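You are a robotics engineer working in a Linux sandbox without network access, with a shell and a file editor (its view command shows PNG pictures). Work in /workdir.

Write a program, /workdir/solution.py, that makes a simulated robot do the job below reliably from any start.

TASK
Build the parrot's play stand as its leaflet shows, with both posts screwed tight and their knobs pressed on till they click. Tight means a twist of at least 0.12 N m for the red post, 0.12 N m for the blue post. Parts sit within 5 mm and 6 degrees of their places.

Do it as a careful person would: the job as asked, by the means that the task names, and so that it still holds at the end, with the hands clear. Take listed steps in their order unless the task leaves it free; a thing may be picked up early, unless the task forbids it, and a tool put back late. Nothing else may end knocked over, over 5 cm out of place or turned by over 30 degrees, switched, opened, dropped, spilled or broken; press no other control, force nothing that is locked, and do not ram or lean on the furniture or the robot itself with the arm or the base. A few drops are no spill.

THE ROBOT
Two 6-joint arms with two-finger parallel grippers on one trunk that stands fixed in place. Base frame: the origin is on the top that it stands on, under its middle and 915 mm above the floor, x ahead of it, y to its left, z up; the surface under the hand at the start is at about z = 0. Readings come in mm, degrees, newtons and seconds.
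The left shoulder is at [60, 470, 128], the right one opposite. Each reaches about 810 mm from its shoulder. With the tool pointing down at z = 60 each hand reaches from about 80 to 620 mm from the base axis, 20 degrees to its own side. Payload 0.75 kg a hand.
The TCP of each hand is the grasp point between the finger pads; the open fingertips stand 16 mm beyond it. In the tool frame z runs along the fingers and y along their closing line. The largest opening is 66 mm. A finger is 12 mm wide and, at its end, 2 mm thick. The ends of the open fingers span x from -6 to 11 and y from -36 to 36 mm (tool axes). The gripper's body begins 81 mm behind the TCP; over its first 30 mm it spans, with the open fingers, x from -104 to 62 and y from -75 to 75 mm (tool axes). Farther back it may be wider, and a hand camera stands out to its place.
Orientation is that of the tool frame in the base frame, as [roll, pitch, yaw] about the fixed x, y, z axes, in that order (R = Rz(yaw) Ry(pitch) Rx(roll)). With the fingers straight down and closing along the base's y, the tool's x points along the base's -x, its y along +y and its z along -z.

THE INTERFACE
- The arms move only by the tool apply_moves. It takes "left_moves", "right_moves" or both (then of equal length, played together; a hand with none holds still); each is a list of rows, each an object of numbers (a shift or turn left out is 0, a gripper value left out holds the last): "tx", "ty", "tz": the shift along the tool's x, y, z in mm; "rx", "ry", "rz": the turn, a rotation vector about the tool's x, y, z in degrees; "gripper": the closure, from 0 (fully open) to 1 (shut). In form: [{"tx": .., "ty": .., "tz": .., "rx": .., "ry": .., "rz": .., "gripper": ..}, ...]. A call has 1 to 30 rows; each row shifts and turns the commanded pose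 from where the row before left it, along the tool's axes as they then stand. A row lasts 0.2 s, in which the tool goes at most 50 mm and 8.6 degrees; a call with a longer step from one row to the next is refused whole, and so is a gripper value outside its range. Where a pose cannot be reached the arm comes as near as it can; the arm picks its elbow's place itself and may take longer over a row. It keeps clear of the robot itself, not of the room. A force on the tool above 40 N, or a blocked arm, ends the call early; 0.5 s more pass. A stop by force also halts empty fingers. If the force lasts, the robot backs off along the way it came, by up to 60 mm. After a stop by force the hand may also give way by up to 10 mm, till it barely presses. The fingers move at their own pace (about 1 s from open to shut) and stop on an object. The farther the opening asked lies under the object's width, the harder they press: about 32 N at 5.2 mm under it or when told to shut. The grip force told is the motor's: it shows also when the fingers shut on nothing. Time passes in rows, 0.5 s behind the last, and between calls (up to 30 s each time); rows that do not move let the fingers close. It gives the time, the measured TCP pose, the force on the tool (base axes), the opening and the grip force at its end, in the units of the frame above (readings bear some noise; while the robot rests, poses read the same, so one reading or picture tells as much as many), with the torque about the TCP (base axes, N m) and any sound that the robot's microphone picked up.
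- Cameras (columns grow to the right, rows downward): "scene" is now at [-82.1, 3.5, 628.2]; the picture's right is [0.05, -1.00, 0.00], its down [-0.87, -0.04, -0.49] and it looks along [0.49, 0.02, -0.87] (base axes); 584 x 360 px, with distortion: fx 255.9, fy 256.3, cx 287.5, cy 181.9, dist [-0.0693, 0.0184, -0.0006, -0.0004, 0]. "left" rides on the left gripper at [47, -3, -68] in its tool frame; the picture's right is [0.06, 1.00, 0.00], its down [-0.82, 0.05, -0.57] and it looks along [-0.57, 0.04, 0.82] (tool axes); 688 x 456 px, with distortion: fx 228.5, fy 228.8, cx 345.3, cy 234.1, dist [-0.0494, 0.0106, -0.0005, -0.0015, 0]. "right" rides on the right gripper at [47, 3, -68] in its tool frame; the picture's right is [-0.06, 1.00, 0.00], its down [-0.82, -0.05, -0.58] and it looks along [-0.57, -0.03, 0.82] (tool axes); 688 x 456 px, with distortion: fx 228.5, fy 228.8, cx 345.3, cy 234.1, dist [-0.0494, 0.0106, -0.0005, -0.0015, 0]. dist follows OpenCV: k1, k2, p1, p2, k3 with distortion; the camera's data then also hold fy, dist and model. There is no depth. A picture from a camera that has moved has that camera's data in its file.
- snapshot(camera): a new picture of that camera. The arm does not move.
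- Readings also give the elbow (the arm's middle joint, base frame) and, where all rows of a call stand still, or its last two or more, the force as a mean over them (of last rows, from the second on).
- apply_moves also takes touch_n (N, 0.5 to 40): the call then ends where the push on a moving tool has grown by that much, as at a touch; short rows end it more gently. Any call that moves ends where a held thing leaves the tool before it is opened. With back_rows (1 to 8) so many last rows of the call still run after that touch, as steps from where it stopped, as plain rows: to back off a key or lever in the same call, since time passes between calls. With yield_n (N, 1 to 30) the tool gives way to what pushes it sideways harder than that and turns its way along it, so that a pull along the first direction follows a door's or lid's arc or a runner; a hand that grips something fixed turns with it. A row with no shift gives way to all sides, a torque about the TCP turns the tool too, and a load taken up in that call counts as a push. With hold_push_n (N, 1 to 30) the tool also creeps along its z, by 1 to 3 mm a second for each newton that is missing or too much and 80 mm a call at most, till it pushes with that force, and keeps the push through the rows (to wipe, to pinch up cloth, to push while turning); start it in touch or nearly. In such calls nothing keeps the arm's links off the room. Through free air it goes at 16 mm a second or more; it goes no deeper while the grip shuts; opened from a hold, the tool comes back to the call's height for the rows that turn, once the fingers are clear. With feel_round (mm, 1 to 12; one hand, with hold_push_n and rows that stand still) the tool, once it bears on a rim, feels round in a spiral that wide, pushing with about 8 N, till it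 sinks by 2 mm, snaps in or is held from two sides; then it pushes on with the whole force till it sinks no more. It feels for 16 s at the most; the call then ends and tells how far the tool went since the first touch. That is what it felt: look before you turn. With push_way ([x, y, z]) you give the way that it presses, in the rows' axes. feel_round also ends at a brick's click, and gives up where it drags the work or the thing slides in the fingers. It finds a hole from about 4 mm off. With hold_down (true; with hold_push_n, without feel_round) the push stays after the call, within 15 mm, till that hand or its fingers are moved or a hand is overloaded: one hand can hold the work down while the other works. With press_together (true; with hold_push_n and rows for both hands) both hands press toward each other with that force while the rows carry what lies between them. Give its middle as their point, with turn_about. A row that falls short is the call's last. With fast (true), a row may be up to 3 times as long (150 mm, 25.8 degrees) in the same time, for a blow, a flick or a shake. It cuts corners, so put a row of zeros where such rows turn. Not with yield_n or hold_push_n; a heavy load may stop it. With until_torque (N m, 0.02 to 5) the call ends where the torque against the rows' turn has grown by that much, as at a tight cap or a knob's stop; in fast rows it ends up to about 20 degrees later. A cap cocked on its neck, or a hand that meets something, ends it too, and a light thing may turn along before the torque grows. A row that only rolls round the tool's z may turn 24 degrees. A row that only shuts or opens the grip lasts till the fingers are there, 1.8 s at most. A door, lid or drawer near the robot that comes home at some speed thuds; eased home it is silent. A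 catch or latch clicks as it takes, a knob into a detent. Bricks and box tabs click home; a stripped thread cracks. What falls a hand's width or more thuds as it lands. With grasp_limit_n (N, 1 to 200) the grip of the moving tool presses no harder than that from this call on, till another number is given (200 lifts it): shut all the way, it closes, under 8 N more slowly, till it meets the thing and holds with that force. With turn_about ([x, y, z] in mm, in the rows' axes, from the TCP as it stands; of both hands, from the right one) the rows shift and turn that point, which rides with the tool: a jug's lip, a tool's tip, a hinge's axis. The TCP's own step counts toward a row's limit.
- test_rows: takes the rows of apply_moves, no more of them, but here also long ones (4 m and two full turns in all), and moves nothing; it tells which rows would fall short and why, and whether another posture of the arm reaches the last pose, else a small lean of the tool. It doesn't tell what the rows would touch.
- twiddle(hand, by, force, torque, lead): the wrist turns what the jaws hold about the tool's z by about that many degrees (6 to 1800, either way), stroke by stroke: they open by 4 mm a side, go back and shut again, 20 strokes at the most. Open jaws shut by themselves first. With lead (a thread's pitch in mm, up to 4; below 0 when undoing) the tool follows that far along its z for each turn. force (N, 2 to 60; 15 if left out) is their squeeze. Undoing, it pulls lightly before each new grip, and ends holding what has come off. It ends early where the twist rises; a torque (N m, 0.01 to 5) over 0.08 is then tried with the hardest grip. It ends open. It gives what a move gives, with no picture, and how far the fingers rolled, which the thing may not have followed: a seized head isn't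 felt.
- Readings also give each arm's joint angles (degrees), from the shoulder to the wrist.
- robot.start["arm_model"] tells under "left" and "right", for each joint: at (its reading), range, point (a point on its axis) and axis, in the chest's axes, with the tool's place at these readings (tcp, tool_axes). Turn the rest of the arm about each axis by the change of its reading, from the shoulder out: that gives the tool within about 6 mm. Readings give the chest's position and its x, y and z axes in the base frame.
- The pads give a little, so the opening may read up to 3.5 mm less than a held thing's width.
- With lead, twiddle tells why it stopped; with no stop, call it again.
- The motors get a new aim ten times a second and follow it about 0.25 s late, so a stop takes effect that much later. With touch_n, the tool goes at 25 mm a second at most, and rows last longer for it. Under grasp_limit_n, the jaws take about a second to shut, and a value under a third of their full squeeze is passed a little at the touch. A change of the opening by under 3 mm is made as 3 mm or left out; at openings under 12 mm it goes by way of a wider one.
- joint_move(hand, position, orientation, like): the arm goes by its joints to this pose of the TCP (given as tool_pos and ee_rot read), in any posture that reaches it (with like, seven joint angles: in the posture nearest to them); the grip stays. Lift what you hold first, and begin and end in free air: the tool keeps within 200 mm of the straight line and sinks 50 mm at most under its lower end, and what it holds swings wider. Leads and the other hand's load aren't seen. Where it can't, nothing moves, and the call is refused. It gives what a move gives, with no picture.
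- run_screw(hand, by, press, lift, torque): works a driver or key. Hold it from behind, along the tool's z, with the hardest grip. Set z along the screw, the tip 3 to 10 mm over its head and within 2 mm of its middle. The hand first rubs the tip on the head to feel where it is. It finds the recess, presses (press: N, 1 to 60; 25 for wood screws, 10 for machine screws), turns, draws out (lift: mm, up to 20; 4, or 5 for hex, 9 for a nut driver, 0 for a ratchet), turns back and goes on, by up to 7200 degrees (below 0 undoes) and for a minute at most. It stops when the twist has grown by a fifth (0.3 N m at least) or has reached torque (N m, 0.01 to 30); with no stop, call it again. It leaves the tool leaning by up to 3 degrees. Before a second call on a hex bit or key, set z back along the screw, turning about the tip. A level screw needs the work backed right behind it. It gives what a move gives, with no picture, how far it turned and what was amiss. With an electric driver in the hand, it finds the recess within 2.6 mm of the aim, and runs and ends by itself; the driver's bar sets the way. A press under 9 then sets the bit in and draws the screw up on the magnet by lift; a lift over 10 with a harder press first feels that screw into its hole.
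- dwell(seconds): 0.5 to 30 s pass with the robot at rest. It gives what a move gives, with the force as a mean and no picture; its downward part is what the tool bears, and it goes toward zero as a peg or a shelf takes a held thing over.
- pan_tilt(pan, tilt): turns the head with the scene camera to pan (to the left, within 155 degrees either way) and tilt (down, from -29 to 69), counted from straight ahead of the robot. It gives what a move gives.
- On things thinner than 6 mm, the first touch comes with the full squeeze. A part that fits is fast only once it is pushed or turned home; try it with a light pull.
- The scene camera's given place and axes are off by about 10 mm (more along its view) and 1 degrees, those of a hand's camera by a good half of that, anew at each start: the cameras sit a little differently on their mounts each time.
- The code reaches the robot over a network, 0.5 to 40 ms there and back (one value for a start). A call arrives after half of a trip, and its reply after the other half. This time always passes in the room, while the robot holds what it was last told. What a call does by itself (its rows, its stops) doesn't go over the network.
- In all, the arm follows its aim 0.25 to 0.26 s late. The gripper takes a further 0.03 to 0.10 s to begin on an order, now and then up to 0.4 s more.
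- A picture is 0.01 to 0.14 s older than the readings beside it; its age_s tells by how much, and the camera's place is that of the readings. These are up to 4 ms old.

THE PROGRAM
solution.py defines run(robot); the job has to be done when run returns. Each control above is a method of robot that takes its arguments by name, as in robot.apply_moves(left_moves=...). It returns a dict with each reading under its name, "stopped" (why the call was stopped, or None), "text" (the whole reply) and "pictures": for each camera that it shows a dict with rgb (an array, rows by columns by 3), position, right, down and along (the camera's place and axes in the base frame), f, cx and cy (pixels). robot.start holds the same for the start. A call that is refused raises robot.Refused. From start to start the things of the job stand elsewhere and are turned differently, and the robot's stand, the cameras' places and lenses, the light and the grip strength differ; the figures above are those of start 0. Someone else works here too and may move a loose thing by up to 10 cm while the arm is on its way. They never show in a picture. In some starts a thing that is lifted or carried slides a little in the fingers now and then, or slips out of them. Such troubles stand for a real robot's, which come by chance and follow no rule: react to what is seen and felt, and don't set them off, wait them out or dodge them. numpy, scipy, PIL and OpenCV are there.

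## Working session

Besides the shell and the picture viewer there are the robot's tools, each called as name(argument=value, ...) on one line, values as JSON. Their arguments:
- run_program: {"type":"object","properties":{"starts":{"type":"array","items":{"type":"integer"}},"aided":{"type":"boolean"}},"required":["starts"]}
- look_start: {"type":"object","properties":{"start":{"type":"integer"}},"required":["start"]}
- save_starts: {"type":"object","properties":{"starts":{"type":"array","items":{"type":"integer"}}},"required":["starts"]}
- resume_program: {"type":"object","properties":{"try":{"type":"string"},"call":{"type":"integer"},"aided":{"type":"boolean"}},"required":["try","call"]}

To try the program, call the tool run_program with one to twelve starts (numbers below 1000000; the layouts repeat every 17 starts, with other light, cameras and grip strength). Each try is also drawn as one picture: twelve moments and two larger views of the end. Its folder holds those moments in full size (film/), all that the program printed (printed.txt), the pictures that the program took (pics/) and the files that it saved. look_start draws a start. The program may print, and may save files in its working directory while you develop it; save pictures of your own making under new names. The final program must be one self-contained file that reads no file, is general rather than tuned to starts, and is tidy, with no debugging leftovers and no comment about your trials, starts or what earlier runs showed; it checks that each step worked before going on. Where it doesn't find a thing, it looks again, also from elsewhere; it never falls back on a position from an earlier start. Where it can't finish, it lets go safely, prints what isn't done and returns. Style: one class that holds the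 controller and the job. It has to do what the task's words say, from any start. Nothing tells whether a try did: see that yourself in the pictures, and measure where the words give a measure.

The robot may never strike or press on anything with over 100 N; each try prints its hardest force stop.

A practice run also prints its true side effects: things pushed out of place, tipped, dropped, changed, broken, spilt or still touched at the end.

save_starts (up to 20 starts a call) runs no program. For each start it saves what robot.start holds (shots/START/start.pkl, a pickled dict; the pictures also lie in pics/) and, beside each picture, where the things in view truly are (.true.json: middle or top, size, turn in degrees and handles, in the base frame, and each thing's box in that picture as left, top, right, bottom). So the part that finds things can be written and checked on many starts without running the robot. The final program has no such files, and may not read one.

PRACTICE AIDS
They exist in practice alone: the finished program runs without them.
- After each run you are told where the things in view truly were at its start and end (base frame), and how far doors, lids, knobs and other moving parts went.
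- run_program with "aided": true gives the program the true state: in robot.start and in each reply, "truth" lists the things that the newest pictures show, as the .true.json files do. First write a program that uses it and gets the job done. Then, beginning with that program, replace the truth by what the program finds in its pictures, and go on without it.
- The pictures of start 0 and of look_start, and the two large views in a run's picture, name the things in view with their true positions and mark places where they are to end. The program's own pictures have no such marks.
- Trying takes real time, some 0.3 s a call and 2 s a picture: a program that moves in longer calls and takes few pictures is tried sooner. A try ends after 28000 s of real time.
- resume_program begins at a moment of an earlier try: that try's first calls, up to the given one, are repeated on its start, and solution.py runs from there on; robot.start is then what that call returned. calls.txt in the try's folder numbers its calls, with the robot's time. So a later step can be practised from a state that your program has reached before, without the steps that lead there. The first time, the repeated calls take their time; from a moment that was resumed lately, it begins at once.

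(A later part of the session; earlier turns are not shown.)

```bash
cd /workdir; ls; wc -l src/*.py; df -h . | tail -1
```

```text
dev
pics
runs
shots
solution.py
src
src_035
src_038
src_old
start0
   113 src/a_geometry.py
   182 src/b_shapes.py
   110 src/c_parts.py
   177 src/d_vision.py
   143 src/e_arm.py
   319 src/f_belief.py
   246 src/g_motion.py
    65 src/h_survey.py
   310 src/i_handling.py
   216 src/j_job.py
  1881 total
/dev/vda        252G  7.7G   74G  10% /
```

```bash
cd /workdir; cat src/a_geometry.py src/e_arm.py
```

```text
"""Builds the parrot's play stand with two arms, steered by the hand cameras.

Lengths are in mm and angles in degrees.  A pose is a 4 x 4 matrix, in the robot's base frame unless said otherwise.
"""
from itertools import islice
from types import SimpleNamespace as Record

import cv2
import numpy as np
from scipy.linalg import block_diag
from scipy.spatial.transform import Rotation

X, Y, Z = np.eye(3)


# ---------------------------------------------------------------- poses (most of these also take stacks of them)

def length(v):
    return np.linalg.norm(v, axis=-1)


def unit(v):
    v = np.asarray(v, float)
    return v / np.maximum(length(v), 1e-9)[..., None]


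def cross(a, b):
    return a[..., [1, 2, 0]] * b[..., [2, 0, 1]] - a[..., [2, 0, 1]] * b[..., [1, 2, 0]]


def turn(vector):
    """The rotation matrix of a rotation vector."""
    return cv2.Rodrigues(np.radians(np.asarray(vector, float)))[0]


def turn_of(matrix):
    """The rotation vector of a rotation matrix."""
    return Rotation.from_matrix(matrix[..., :3, :3]).as_rotvec(degrees=True)


def about(axis, angle):
    """The pose that turns about axis 0, 1 or 2."""
    angle = np.radians(angle)
    i, j = (axis + 1) % 3, (axis + 2) % 3
    t = np.zeros(np.shape(angle) + (4, 4))
    t[..., axis, axis] = t[..., 3, 3] = 1
    t[..., i, i] = t[..., j, j] = np.cos(angle)
    t[..., j, i], t[..., i, j] = np.sin(angle), -np.sin(angle)
    return t


def pose(place=(0, 0, 0), axes=None):
    t = np.tile(np.eye(4), np.shape(place)[:-1] + (1, 1))
    t[..., :3, 3] = place
    if axes is not None:
        t[..., :3, :3] = axes
    return t


def flat(x, y, z, yaw=0.0):
    return pose((x, y, z)) @ about(2, yaw)


def inverse(t):
    back = np.swapaxes(t[..., :3, :3], -1, -2)
    return pose(-(back @ t[..., :3, 3:])[..., 0], back)


def apply(t, points):
    return np.asarray(points, float) @ np.swapaxes(t[..., :3, :3], -1, -2) + (t[..., None, :3, 3] if t.ndim > 2 else t[:3, 3])


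def shifted(t, shift):
    return pose(shift) @ t


def nudged(t, step):
    """The pose shifted by step[:3] and turned about its own origin by step[3:], in the outer axes."""
    return pose(t[:3, 3] + step[:3], turn(step[3:6]) @ t[:3, :3])


def gap(a, b):
    """The step with which nudged() takes pose a to pose b."""
    return np.r_[b[:3, 3] - a[:3, 3], turn_of(b[:3, :3] @ a[:3, :3].T)]


def between(a, b, count):
    """So many evenly spaced poses after a, up to b."""
    step = gap(a, b)
    return np.array([nudged(a, step * (i + 1) / count) for i in range(count)])


def yaw_of(t):
    return np.degrees(np.arctan2(t[1, 0], t[0, 0]))


def wrap(angle, period=360.0):
    return (angle + period / 2) % period - period / 2


def angle_between(a, b):
    return np.degrees(np.arccos(np.clip((unit(a) * unit(b)).sum(-1), -1, 1)))


def align(a, b):
    """The smallest rotation that takes direction a to direction b."""
    return turn(unit(np.cross(a, b)) * angle_between(a, b))


def twists(points, axes):
    """How turns of one degree about these axes shift and turn whatever lies at the origin: a column for each."""
    axes = np.radians(axes)
    return np.vstack([cross(np.broadcast_to(points, axes.shape), axes).T, axes.T])


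# ---------------------------------------------------------------- the arms

HANDS = ('left', 'right')
SHOULDERS = {'left': np.array([60.0, 470.0, 128.0]), 'right': np.array([60.0, -470.0, 128.0])}
MIRROR = {'left': np.array([-1, 1, 1, -1, 1, -1]), 'right': np.ones(6)}
UPPER_ARM, ELBOW_BEND, FOREARM, HAND = 305.94, 11.31, 300.0, 200.0
JOINT_LOW, JOINT_HIGH = np.array([-120, -95, 30, -165, -98, -168]), np.array([120, 64, 168, 165, 122, 168])
DOWN = about(1, 180.0)
OPEN = 66.0
LEVERS = np.array([8.0, 8.0, 6.5, 3.5, 4.0, 1.8])  # about how far each joint moves the gripper, per degree
# How far each joint trails its command: per N m that it bears, by friction, and by friction per N m.
TRAIL = np.array([[0, -0.155, -0.13, -0.3, -0.3, 0], [0.27, 0.15, 0.28, 0.12, 0.1, 0.24], [0, 0.07, 0.03, 0, 0, 0]]).T
TRAIL_SPREAD = np.array([[0, 0.03, 0.03, 0.15, 0.15, 0], [0.08, 0.1, 0.1, 0.04, 0.05, 0.08], [0, 0.01, 0.01, 0, 0, 0]]).T


def joints_of(reading, hand):
    return np.delete(np.array(reading[hand + '_joint angles'], float), 2) * MIRROR[hand]


def links(hand, q):
    """The tool's pose, and a point and the axis of each joint.  Joint angles are counted alike for both arms."""
    base = pose(SHOULDERS[hand]) @ about(2, q[..., 0])
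    elbow = base @ about(1, q[..., 1] + ELBOW_BEND) @ pose(UPPER_ARM * Z) @ about(1, q[..., 2] - ELBOW_BEND)
    wrist = elbow @ pose(FOREARM * Z) @ about(2, q[..., 3])
    tool = wrist @ about(1, q[..., 4]) @ about(2, q[..., 5]) @ pose(HAND * Z)
    return (tool, np.stack([t[..., :3, 3] for t in (base, base, elbow, wrist, wrist, wrist)], -2),
            np.stack([t[..., :3, k] for t, k in zip((base, base, elbow, wrist, wrist, tool), (2, 1, 1, 2, 1, 2))], -2))


def joints_for(hand, tool, near=np.zeros(6)):
    """The joint angles for a pose of the tool, with the forearm's roll nearest to that of near; NaN out of reach."""
    wrist = tool[..., :3, 3] - HAND * tool[..., :3, 2] - SHOULDERS[hand]
    out, up, span = length(wrist[..., :2]), wrist[..., 2], length(wrist)
    span = np.where((span > 60) & (span < UPPER_ARM + FOREARM), span, np.nan)
    upper = np.arctan2(out, up) - np.arccos((span ** 2 + UPPER_ARM ** 2 - FOREARM ** 2) / (2 * span * UPPER_ARM))
    fore = np.degrees(np.arctan2(out - UPPER_ARM * np.sin(upper), up - UPPER_ARM * np.cos(upper)))
    q1, q2 = np.degrees(np.arctan2(wrist[..., 1], wrist[..., 0])), np.degrees(upper) - ELBOW_BEND
    rest = about(1, -fore) @ about(2, -q1) @ tool
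    q4, q5, q6 = np.degrees([np.arctan2(rest[..., 1, 2], rest[..., 0, 2]), np.arccos(np.clip(rest[..., 2, 2], -1, 1)),
                             np.arctan2(rest[..., 2, 1], -rest[..., 2, 0])])
    flip = np.abs(wrap(q4 - near[..., 3])) > 90
    return np.stack([q1, q2, fore - q2, wrap(q4 + 180 * flip), np.where(flip, -q5, q5), wrap(q6 + 180 * flip)], -1)


def leeway(q):
    """How far the nearest joint is from the end of its useful range."""
    return np.nan_to_num(np.minimum(q - JOINT_LOW, JOINT_HIGH - q).min(-1), nan=-99)


def burdens(hand, q):
    """The torque of the arm's own weight on each joint, in N m."""
    tool, points, axes = links(hand, q)
    centres = np.array([points[1:3].mean(0), points[2:4].mean(0), apply(tool, (-10, 0, -120))])
    weights = np.array([[8, 7.5, 9]] * 2 + [[0, 7.5, 9]] + [[0, 0, 9]] * 3) / 1000
    return (cross(((centres - points[:, None]) * weights[..., None]).sum(1), -Z) * axes).sum(1)


# Spheres (x, y, z, radius) in the tool's frame: a shut finger, from its tip up, and the gripper's body.
FINGER = np.array([(2.7 + x * (11 - 0.34 * z - radius) + 0.03 * (z - 16), 1.2 - 0.1 * z + radius, z, radius)
                   for z, radius in ((14.3, 1.7), (8, 3), (0, 4.5), (-11, 6.5), (-25, 9), (-45, 12)) for x in BOTH]
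                  + [(7 * x, 18, -68, 13) for x in BOTH])
GRIPPER = np.vstack([*[beads(solid, 17) for solid in (box(-19, 19, -80, 80, -106, -73), box(-42, 25, -20, 20, -138, -88),
                                                       box(-40, 40, -40, 40, -175, -130))],
                     [(53, 0, -84, 11), (48, 0, -76, 9), (36, 0, -88, 7)],
                     [(x, y, z, 15) for x, z in ((-94, -111), (-76, -120), (-56, -124)) for y in (-18, 0, 18)]])
TIPS, FINGERS, LIMBS = 12, 2 * len(FINGER), 16  # how many of an arm's spheres, counted from the front or the back


def arm_spheres(hand, q, opening):
    """Spheres that fill the arm."""
    tool, points, _ = links(hand, q)
    fingers = ((FINGER + [0, opening / 2, 0, 0])[:, None] * [[1, 1, 1, 1], [1, -1, 1, 1]]).reshape(-1, 4)
    shares = np.linspace(0, 1, LIMBS // 2)[:, None]
    limbs = np.concatenate([points[..., k, None, :] * (1 - shares) + points[..., k + 1, None, :] * shares for k in (1, 2)], -2)
    return np.concatenate([moved_spheres(tool, np.vstack([fingers, GRIPPER])),
                           np.concatenate([limbs, np.full(limbs.shape[:-1] + (1,), 48.0)], -1)], -2)


# ---------------------------------------------------------------- where each part belongs, and ways to hold it

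def seats():
    """Where each part belongs, in the frame of the base and in the order of the leaflet."""
    foot, shoulder = BASE_TOP - SLOT_DEPTH, BASE_TOP - STUD + SHOULDER
    return {'red post': flat(-POST_X, POST_Y, BASE_TOP - STUD), 'blue post': flat(POST_X, POST_Y, BASE_TOP - STUD),
            'yellow ring': flat(-POST_X, POST_Y, BASE_TOP), 'green ring': flat(POST_X, POST_Y, BASE_TOP),
            'perch': flat(0, POST_Y, shoulder),
            'red knob': flat(-POST_X, POST_Y, shoulder + 18), 'blue knob': flat(POST_X, POST_Y, shoulder + 18),
            'side 1': flat(-SLOT_X, SLOT_Y, foot), 'side 2': flat(SLOT_X, SLOT_Y, foot),
            **{f'rung {k + 1}': flat(0, SLOT_Y + middle, foot + top - NOTCH_DEPTH + PEG) for k, (middle, top) in enumerate(STAIRS)},
            'cup 1': flat(-CUP_X, CUP_Y, BASE_TOP), 'cup 2': flat(CUP_X, CUP_Y, BASE_TOP)}


def hold_at(point, lean=0.0, yaw=0.0, depth=0.0, roll=0.0):
    """A tool pose whose pads close on the point, depth beyond the TCP; it leans with its camera's side down."""
    return pose(point) @ about(0, roll) @ about(2, yaw) @ about(1, -lean) @ DOWN @ pose((-2.5, 0, -depth))


RUBS = [(0, 1.2, 1.2, 1.2)] * 3


def style(width, opening, turns, holds, rims, within, ends=(0, 0, 0), rest=0.0, back=35.0, cant=0.0, rubs=RUBS):
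    """How a part is handled.

    holds are pairs of a tool pose and a cost, and turns are those that leave the part as it was.  On its way down to
    its seat the part has to pass rims at the given heights, with its ends (this point and the opposite one) aimed
    within so much; it comes to rest at a height of rest.  A cant about its y makes one edge of its foot dip in first.
    """
    return Record(width=width, opening=opening, turns=turns, rims=rims, within=within, rest=rest, back=back, cant=cant, rubs=rubs,
                  ends=np.outer(BOTH, ends), holds=np.array([hold for hold, _ in holds]), costs=np.array([cost for _, cost in holds]))


ANY_YAW, EITHER_WAY = about(2, np.arange(0, 360, 15.0)), about(2, np.array([0.0, 180.0]))
STYLES = {
    'post': style(22, 50, ANY_YAW, [(hold_at(height * Z, lean, depth=depth), abs(height - 52) / 12 + abs(lean - 56) / 40 + depth / 4)
                                    for height in (52, 64, 76, 100) for lean in (56, 68, 80) for depth in (2, 9)],
                  [STUD], [0.35], rest=6.5),
    'ring': style(48, OPEN, ANY_YAW, [(hold_at(9.5 * Z, 52, depth=10), 0)], [POST_LENGTH - STUD, SHOULDER - STUD], [3, 0.6]),
    'perch': style(18, 30, EITHER_WAY, [(hold_at((x, 0, 9), lean, 0, 9, roll), abs(x) / 30 + abs(lean) / 50 + abs(roll) / 25)
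                                        for x in (0, -25, 25) for lean in (0, -20, 20, 35, 48) for roll in (0, -12, 12, -22, 22)],
                   [POST_LENGTH - SHOULDER], [0.6], POST_X * X),
    'knob': style(31, 52, ANY_YAW, [(hold_at(12.5 * Z, lean, depth=9), abs(lean - 20) / 30) for lean in (0, 20, 35, 50, 60)], [13], [0.5], rest=2),
    'side': style(8, 32, np.eye(4)[None], [(hold_at((0, y, z), lean, yaw), abs(y - 10) / 30 + abs(z - 72) / 40 + abs(lean) / 120)
                                           for y, z in ((17, 72), (17, 85), (0, 65), (0, 72), (-15, 55)) for yaw in (-90, 90)
                                           for lean in (0, -15, 15, -30, 30, 45)], [SLOT_DEPTH], [0.7], 70 * Y, back=60, cant=10,
                  rubs=[(2.6, 0, 1.8, 0), (-0.3, 1.1, 0, 0.8), (-0.3, 1.2, 1.2, 1.2)]),
    'rung': style(15, 36, (EITHER_WAY[:, None] @ about(0, np.arange(-50, 51, 10.0))).reshape(-1, 4, 4),
                  [(hold_at((0, 0, 0), lean, depth=10), abs(lean) / 30) for lean in (0, -15, 15, 30)], [NOTCH_DEPTH + 2], [1.0], SLOT_X * X),
    'cup': style(55, OPEN, ANY_YAW, [(hold_at(33 * Z, lean, depth=2), abs(lean) / 30) for lean in (0, 15, 30, 45, 60)], [8.5], [2.5])}
SCREW_HOLD = pose((SHOULDER - 14) * Z) @ DOWN


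def sideways(errors):
    """The worse of the sideways misses of two ends."""
    return length(errors[:4].reshape(2, 2)).max()


def trim(errors, rates, joints, level=False):
    """The small turn of some joints that best undoes the sideways misses of two ends, a tilt and a height."""
    weights = 1 / np.array([0.3, 0.3, 0.3, 0.3, 0.7, 0.7, 0.4 if level else 1.5])
    rates = rates * joints * weights[:, None]
    return -np.linalg.solve(rates.T @ rates + 0.4 * np.eye(6), rates.T @ (errors * weights))
```

```bash
cd /workdir; cat src/g_motion.py
```

```text
    # ------------------------------------------------------------ room
    # Joint angles in plans are the true ones; as_told() turns them into readings.

    def posture(self, arm):
        return arm.q + arm.errors[:6] + arm.errors[6:] * burdens(arm.hand, arm.q)

    def as_told(self, arm, q):
        return q - arm.errors[:6] - arm.errors[6:] * burdens(arm.hand, q - arm.errors[:6])

    def footing(self, arm):
        return arm.tool.parent.place @ pose(-SHOULDERS[arm.hand])

    def joints_to(self, arm, tools, near=np.zeros(6)):
        return joints_for(arm.hand, inverse(self.footing(arm)) @ tools @ inverse(arm.tool.place), near)

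    def arm_spheres(self, arm, q=None, opening=None):
        spheres = arm_spheres(arm.hand, self.posture(arm) if q is None else q, arm.opening if opening is None else opening)
        spheres[..., :3] = apply(self.footing(arm), spheres[..., :3])
        return spheres

    def room(self, spheres, things):
        """The distance of each sphere from the things and the surroundings, as far as it matters."""
        least = np.minimum(spheres[..., 2] - spheres[..., 3], 35.0)
        for form, place in [(thing.form, self.where(thing)) for thing in things] + [(form, np.eye(4)) for form in SURROUNDINGS]:
            points = apply(inverse(place), spheres[..., :3])
            near = (np.abs(points - form.middle) < form.half + spheres[..., 3:] + 35).all(-1)
            if near.any():
                distances = np.min([distance_to(solid, points[near]) for solid in form.solids], 0)
                least[near] = np.minimum(least[near], distances - spheres[near][:, 3])
        return least

    def clearances(self, arm, q, opening=None, with_load=True, with_other=True):
        """How far each sphere of the arm, and of what it holds, keeps from everything else at these postures."""
        spheres = self.arm_spheres(arm, q, opening)
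        floors = np.zeros(spheres.shape[-2])
        floors[FINGERS:] = TRAY_RIM
        floors[:-LIMBS] += TALLEST_PART * self.surveying
        if arm.held and with_load:
            tools = self.footing(arm) @ links(arm.hand, q)[0]
            spheres = np.concatenate([spheres, moved_spheres(tools @ arm.held.place, arm.held.form.beads)], -2)
            floors = np.r_[floors, np.full(len(arm.held.form.beads), TRAY_FLOOR)]
        least = np.minimum(self.room(spheres, [thing for thing in self.known() if thing is not arm.held]),
                           spheres[..., 2] - spheres[..., 3] - floors)
        return np.minimum(least, sphere_gaps(spheres, self.other_arms(arm.hand))) if with_other else least

    def rate(self, arm, tools, opening, with_other=False):
        """Costs and joint angles for a stack of ways, each a list of tool poses; the cost is infinite where one fails."""
        q = self.joints_to(arm, tools)
        spare = leeway(q - arm.errors[:6]).min(-1)
        fine = (spare > 0) & (np.abs(q[..., 4]).min(-1) > 10) & (np.abs(np.diff(q, axis=-2, prepend=q[..., :1, :])).max((-1, -2)) < 45)
        costs = np.full(fine.shape, np.inf)
        if fine.any():
            clear = np.concatenate([self.clearances(arm, some, opening, False, with_other).min(-2)
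                                    for some in np.array_split(q[fine], fine.sum() // 100 + 1)])
            groups = np.stack([group.min(-1) for group in np.split(clear, [TIPS, FINGERS], -1)], -1)
            costs[fine] = np.where((groups > [-1.5, 0, 2]).all(-1), 0, np.inf) + (
                3 * (np.maximum(1 - groups / [4, 9, 28], 0) ** 2).sum(-1) + np.maximum(12 - spare[fine], 0) / 8
                + np.maximum(np.abs(q[fine][:, 0, 3]) - 20, 0) / 60 + np.abs(q[fine][:, 0, 5]) / 400
                + np.maximum(30 - np.abs(q[fine][:, 0, 4]), 0) / 20)
        return costs, q

    def plan(self, arm, goal, margin=30.0):
        """A chain of postures that leads the arm to the goal with room to spare, or None."""
        start = self.posture(arm)
        ends = np.array([start, goal])
        at_ends = self.clearances(arm, ends).min(-1)

        def free(a, b):
            q = np.linspace(a, b, int(np.abs((b - a) * LEVERS).sum() / 25) + 2)
            away = np.abs((q[:, None] - ends) * LEVERS).sum(-1)
            return (self.clearances(arm, q).min(-1) >= np.minimum((at_ends - 0.5 + 0.1 * away).min(1), margin)).all()

        if free(start, goal):
            return [start, goal]
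        chance = np.random.default_rng(0)
        for boldness in (0.3, 0.6, 1.2):
            vias = []
            for end, other in (ends, ends[::-1]):
                tool = links(arm.hand, end)[0]
                raised = joints_for(arm.hand, np.array([shifted(tool, (Z - back * tool[:3, 2]) * rise / (1 + back))
                                                        for back in (0, 3) for rise in (30, 70, 120, 180)]), end)
                drawn = end + chance.normal(size=(24, 6)) * [15, 15, 25, 15, 40, 40] * boldness + [0, -35 * boldness, 0, 0, 0, 0]
                drawn += (other - end) * chance.uniform(0, 0.4, (24, 1))
                vias.append([end] + [via for via in np.vstack([raised, drawn]) if leeway(via - arm.errors[:6]) > 0 and free(end, via)])
            chains = sorted(([start, a, b, goal] for a in vias[0] for b in vias[1]),
                            key=lambda chain: length(np.diff(chain, axis=0) * LEVERS).sum())
            for chain in chains[:40] + chains[40::6]:
                if free(chain[1], chain[2]):
                    return chain
        return None

    # ------------------------------------------------------------ moving

    def rows_to(self, arm, aims):
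        """The rows that take the commanded pose through the aims."""
        rows = []
        for aim in aims:
            step = gap(arm.aim, aim)
            for part in between(arm.aim, aim, int(max(length(step[:3]) / 49, length(step[3:]) / 8.5)) + 1):
                step = gap(np.eye(4), inverse(arm.aim) @ part)
                rows.append(dict(zip(('tx', 'ty', 'tz', 'rx', 'ry', 'rz'), step.tolist()), gripper=arm.closure))
                arm.aim = part
        return rows

    def command(self, arm, aims, **options):
        """Moves the commanded pose through the aims, and tells why the robot stopped early if it did."""
        for first in range(0, len(aims), 24):
            rows = self.rows_to(arm, aims[first:first + 24])
            for some in (rows[:30], rows[30:]):
                if some and self.note(self.robot.apply_moves(**{arm.hand + '_moves': some}, **options)):
                    self.guess_aim(arm)
                    return self.reading['stopped']
        return None

    def guess_aim(self, arm):
        """After a stop, or a skill of the robot's own, the commanded pose is only roughly known."""
        arm.aim, arm.aim_known = links(arm.hand, self.ahead(arm, arm.q)[0])[0], False

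    def reset_aim(self, arm):
        """Tells the arm outright to stay where it is, so that rows count from a known pose again."""
        self.guess_aim(arm)
        try:
            self.note(self.robot.joint_move(hand=arm.hand, position=arm.aim[:3, 3].tolist(),
                                            orientation=Rotation.from_matrix(arm.aim[:3, :3]).as_euler('xyz', degrees=True).tolist(),
                                            like=list(self.reading[arm.hand + '_joint angles'])))
            arm.aim_known = True
        except self.robot.Refused as refusal:
            self.report('refused', refusal)

    def ahead(self, arm, told, lead=np.zeros(6)):
        """The command that brings the joints to these angles, and the terms of which their trail is made up.

        lead is 1 or -1 for a joint that is moving, and 0 for one that is to stay.
        """
        load = burdens(arm.hand, told)
        terms = np.c_[load, lead, lead * np.abs(load)]
        return told + (arm.trail * terms).sum(1) + arm.bias, terms

    def track(self, arm, postures, free=True, **options):
        """Leads the arm through the postures; in free air, it learns from where it ends how its joints trail."""
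        aims, before, lead = [], arm.q, np.zeros(6)
        for q in postures:
            told = self.as_told(arm, q)
            lead = np.clip(lead + (told - before) / 0.12, -1, 1)
            aim, terms = self.ahead(arm, told, lead)
            aims.append(aim)
            before = told
        stopped = self.command(arm, links(arm.hand, np.array(aims))[0], **options)
        if free and arm.aim_known and abs(told[4]) > 15:
            linked = (arm.trail_covariance @ terms[..., None])[..., 0]
            gains = linked / ((linked * terms).sum(1) + (0.18 + 0.6 * (1 - np.abs(lead))) ** 2)[:, None]
            short = np.clip(told - arm.q, -0.6, 0.6) + arm.bias
            arm.trail += gains * short[:, None]
            arm.bias = 0.55 * short
            arm.trail_covariance += (0.03 * TRAIL_SPREAD[:, None]) ** 2 * np.eye(3) - gains[:, :, None] * linked[:, None]
        return stopped

    def travel(self, arm, goal):
        """Takes the arm to a posture by a clear way."""
        if not arm.aim_known:
            self.reset_aim(arm)
        chain = self.plan(arm, goal) or self.plan(arm, goal, 12.0)
        if not chain:
            raise Trouble(f'the {arm.hand} arm finds no clear way')
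        dense = np.vstack([np.linspace(a, b, 20, endpoint=False) for a, b in zip(chain, chain[1:])] + [goal])
        tools = links(arm.hand, dense)[0]
        steps = np.max([length(np.diff(tools[:, :3, 3], axis=0)) / 42, length(turn_of(inverse(tools[:-1]) @ tools[1:])) / 7.5,
                        np.abs(np.diff(dense, axis=0)).max(1) / 8], 0)
        clock = np.r_[0, np.cumsum(steps + 1e-9)]
        count = int(clock[-1]) + 1
        times = np.interp(np.arange(1, count + 4), [0, 1, count + 0.01, count + 2], [0, min(0.5, clock[-1] / 3), max(clock[-1] - 0.7, clock[-1] * 2 / 3), clock[-1]])
        self.expect_free(self.track(arm, np.array([np.interp(times, clock, joint) for joint in dense.T]).T))

    def expect_free(self, stopped):
        if stopped:
            raise Trouble(stopped)

    def glide(self, arm, tool, pace=15.0, **options):
        """Moves the tool along a straight line, by pace a row."""
        here = self.where(arm.tool)
        step = gap(here, tool)
        count = int(max(length(step[:3]), 4 * length(step[3:])) / pace) + 1
        q = self.joints_to(arm, between(here, tool, count), self.posture(arm))
        if leeway(q - arm.errors[:6]).min() < -2.5:
            raise Trouble(f'the {arm.hand} arm cannot reach')
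        return self.track(arm, np.vstack([q, q[-1]]), **options)

    def creep(self, arm, change, **options):
        """Turns some joints a little; the others are told to stay where their friction holds them best."""
        self.expect_free(self.track(arm, self.posture(arm) + np.outer((0.5, 1, 1), change), **options))

    def wiggle(self, arm, change, ways):
        """Turns the commanded joints by change, and swings them to and fro along three ways."""
        times = np.linspace(0, 1, 17)[1:, None]
        swings = np.sqrt(np.abs(np.sin(np.pi * times))) * np.sin(2 * np.pi * (times * [2.5, 2.5, 1.6] + [0, 0.25, 0]))
        aims = joints_for(arm.hand, arm.aim, arm.q) + np.minimum(4 * times, 1) * change + swings @ ways
        self.expect_free(self.command(arm, links(arm.hand, aims)[0]))

    def grip(self, arm, opening, **options):
        arm.closure = float(np.clip(1 - opening / OPEN, 0, 1))
        self.command(arm, [arm.aim], **options)

    def park(self, arm):
        rest = np.array([8 * np.sign(SHOULDERS[arm.hand][1]), -32, 100, 0, 92, 0])
        if np.abs(self.posture(arm) - rest).max() > 5:
            self.travel(arm, rest)

    def take_post(self, arm, tools, costs):
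        """Takes a hand to the cheapest of the poses that it can get to, and tells whether there was one."""
        if arm.closure:
            self.grip(arm, OPEN)
        more, q = self.rate(arm, tools[:, None], OPEN, with_other=True)
        costs = np.nan_to_num(costs + more + np.abs(q[:, 0, 5]) / 200, nan=np.inf)
        for k in [k for k in np.argsort(costs)[:60] if costs[k] < np.inf and self.clearances(arm, q[k]).min() > 14][:6]:
            if self.plan(arm, q[k, 0]):
                self.travel(arm, q[k, 0])
                return True
        return False

    def view(self, arm, spot, distance=370.0):
        """Takes a picture of a spot on the table with a hand's camera from above, if the arm can."""
        eye, point = arm.camera.place[:3, 3], np.r_[spot, 0.0]
        tools = (pose(point) @ ANY_YAW[:, None] @ about(1, np.array([0, -15, -30.0])) @ DOWN
                 @ pose(-eye - distance * unit([-0.27, 0, 1]))).reshape(-1, 4, 4)
        if self.take_post(arm, tools, angle_between(apply(tools, eye[None])[:, 0] - point, Z) / 15):
            return self.take_picture(arm.hand)
        return None

    def watch(self, arm, points):
        """Posts a hand's camera where it best adds to what the other hand's camera sees of the points."""
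        def sharpness(cameras, spheres):
            sights = apply(inverse(cameras), points)
            seen = (np.abs(sights[..., :2]) < sights[..., 2:] * [1.2, 0.85]).all(-1) & np.array(
                [~behind_spheres(spheres, camera[:3, 3], points) for camera in cameras])
            ways = unit(points - cameras[:, None, :3, 3])[..., :2]
            return (np.eye(2) - 0.95 * ways[..., None] * ways[..., None, :]) * (seen / length(sights) ** 2)[..., None, None]

        worker, eye = self.other(arm), arm.camera.place[:3, 3]
        spheres = np.vstack([moved_spheres(self.where(thing), thing.form.beads) for thing in self.known() if thing is not self.base])
        spheres = spheres[sphere_gaps(spheres, np.c_[points, np.zeros(len(points))]) > 25]
        tools = (pose(points.mean(0)) @ ANY_YAW[:, None, None] @ about(1, np.array([-38, -25, -10.0]))[:, None] @ DOWN
                 @ pose(-eye - np.outer((130, 170, 230, 320), unit([-0.57, 0, 1])))).reshape(-1, 4, 4)
        both = (sharpness(self.where(worker.camera)[None], spheres) + np.eye(2) / 900 ** 2
                + sharpness(tools @ arm.camera.place, np.vstack([spheres, self.arm_spheres(worker)])))
        return self.take_post(arm, tools, np.linalg.eigvalsh(both).min((1, 2)) ** -0.5 / 25)
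```

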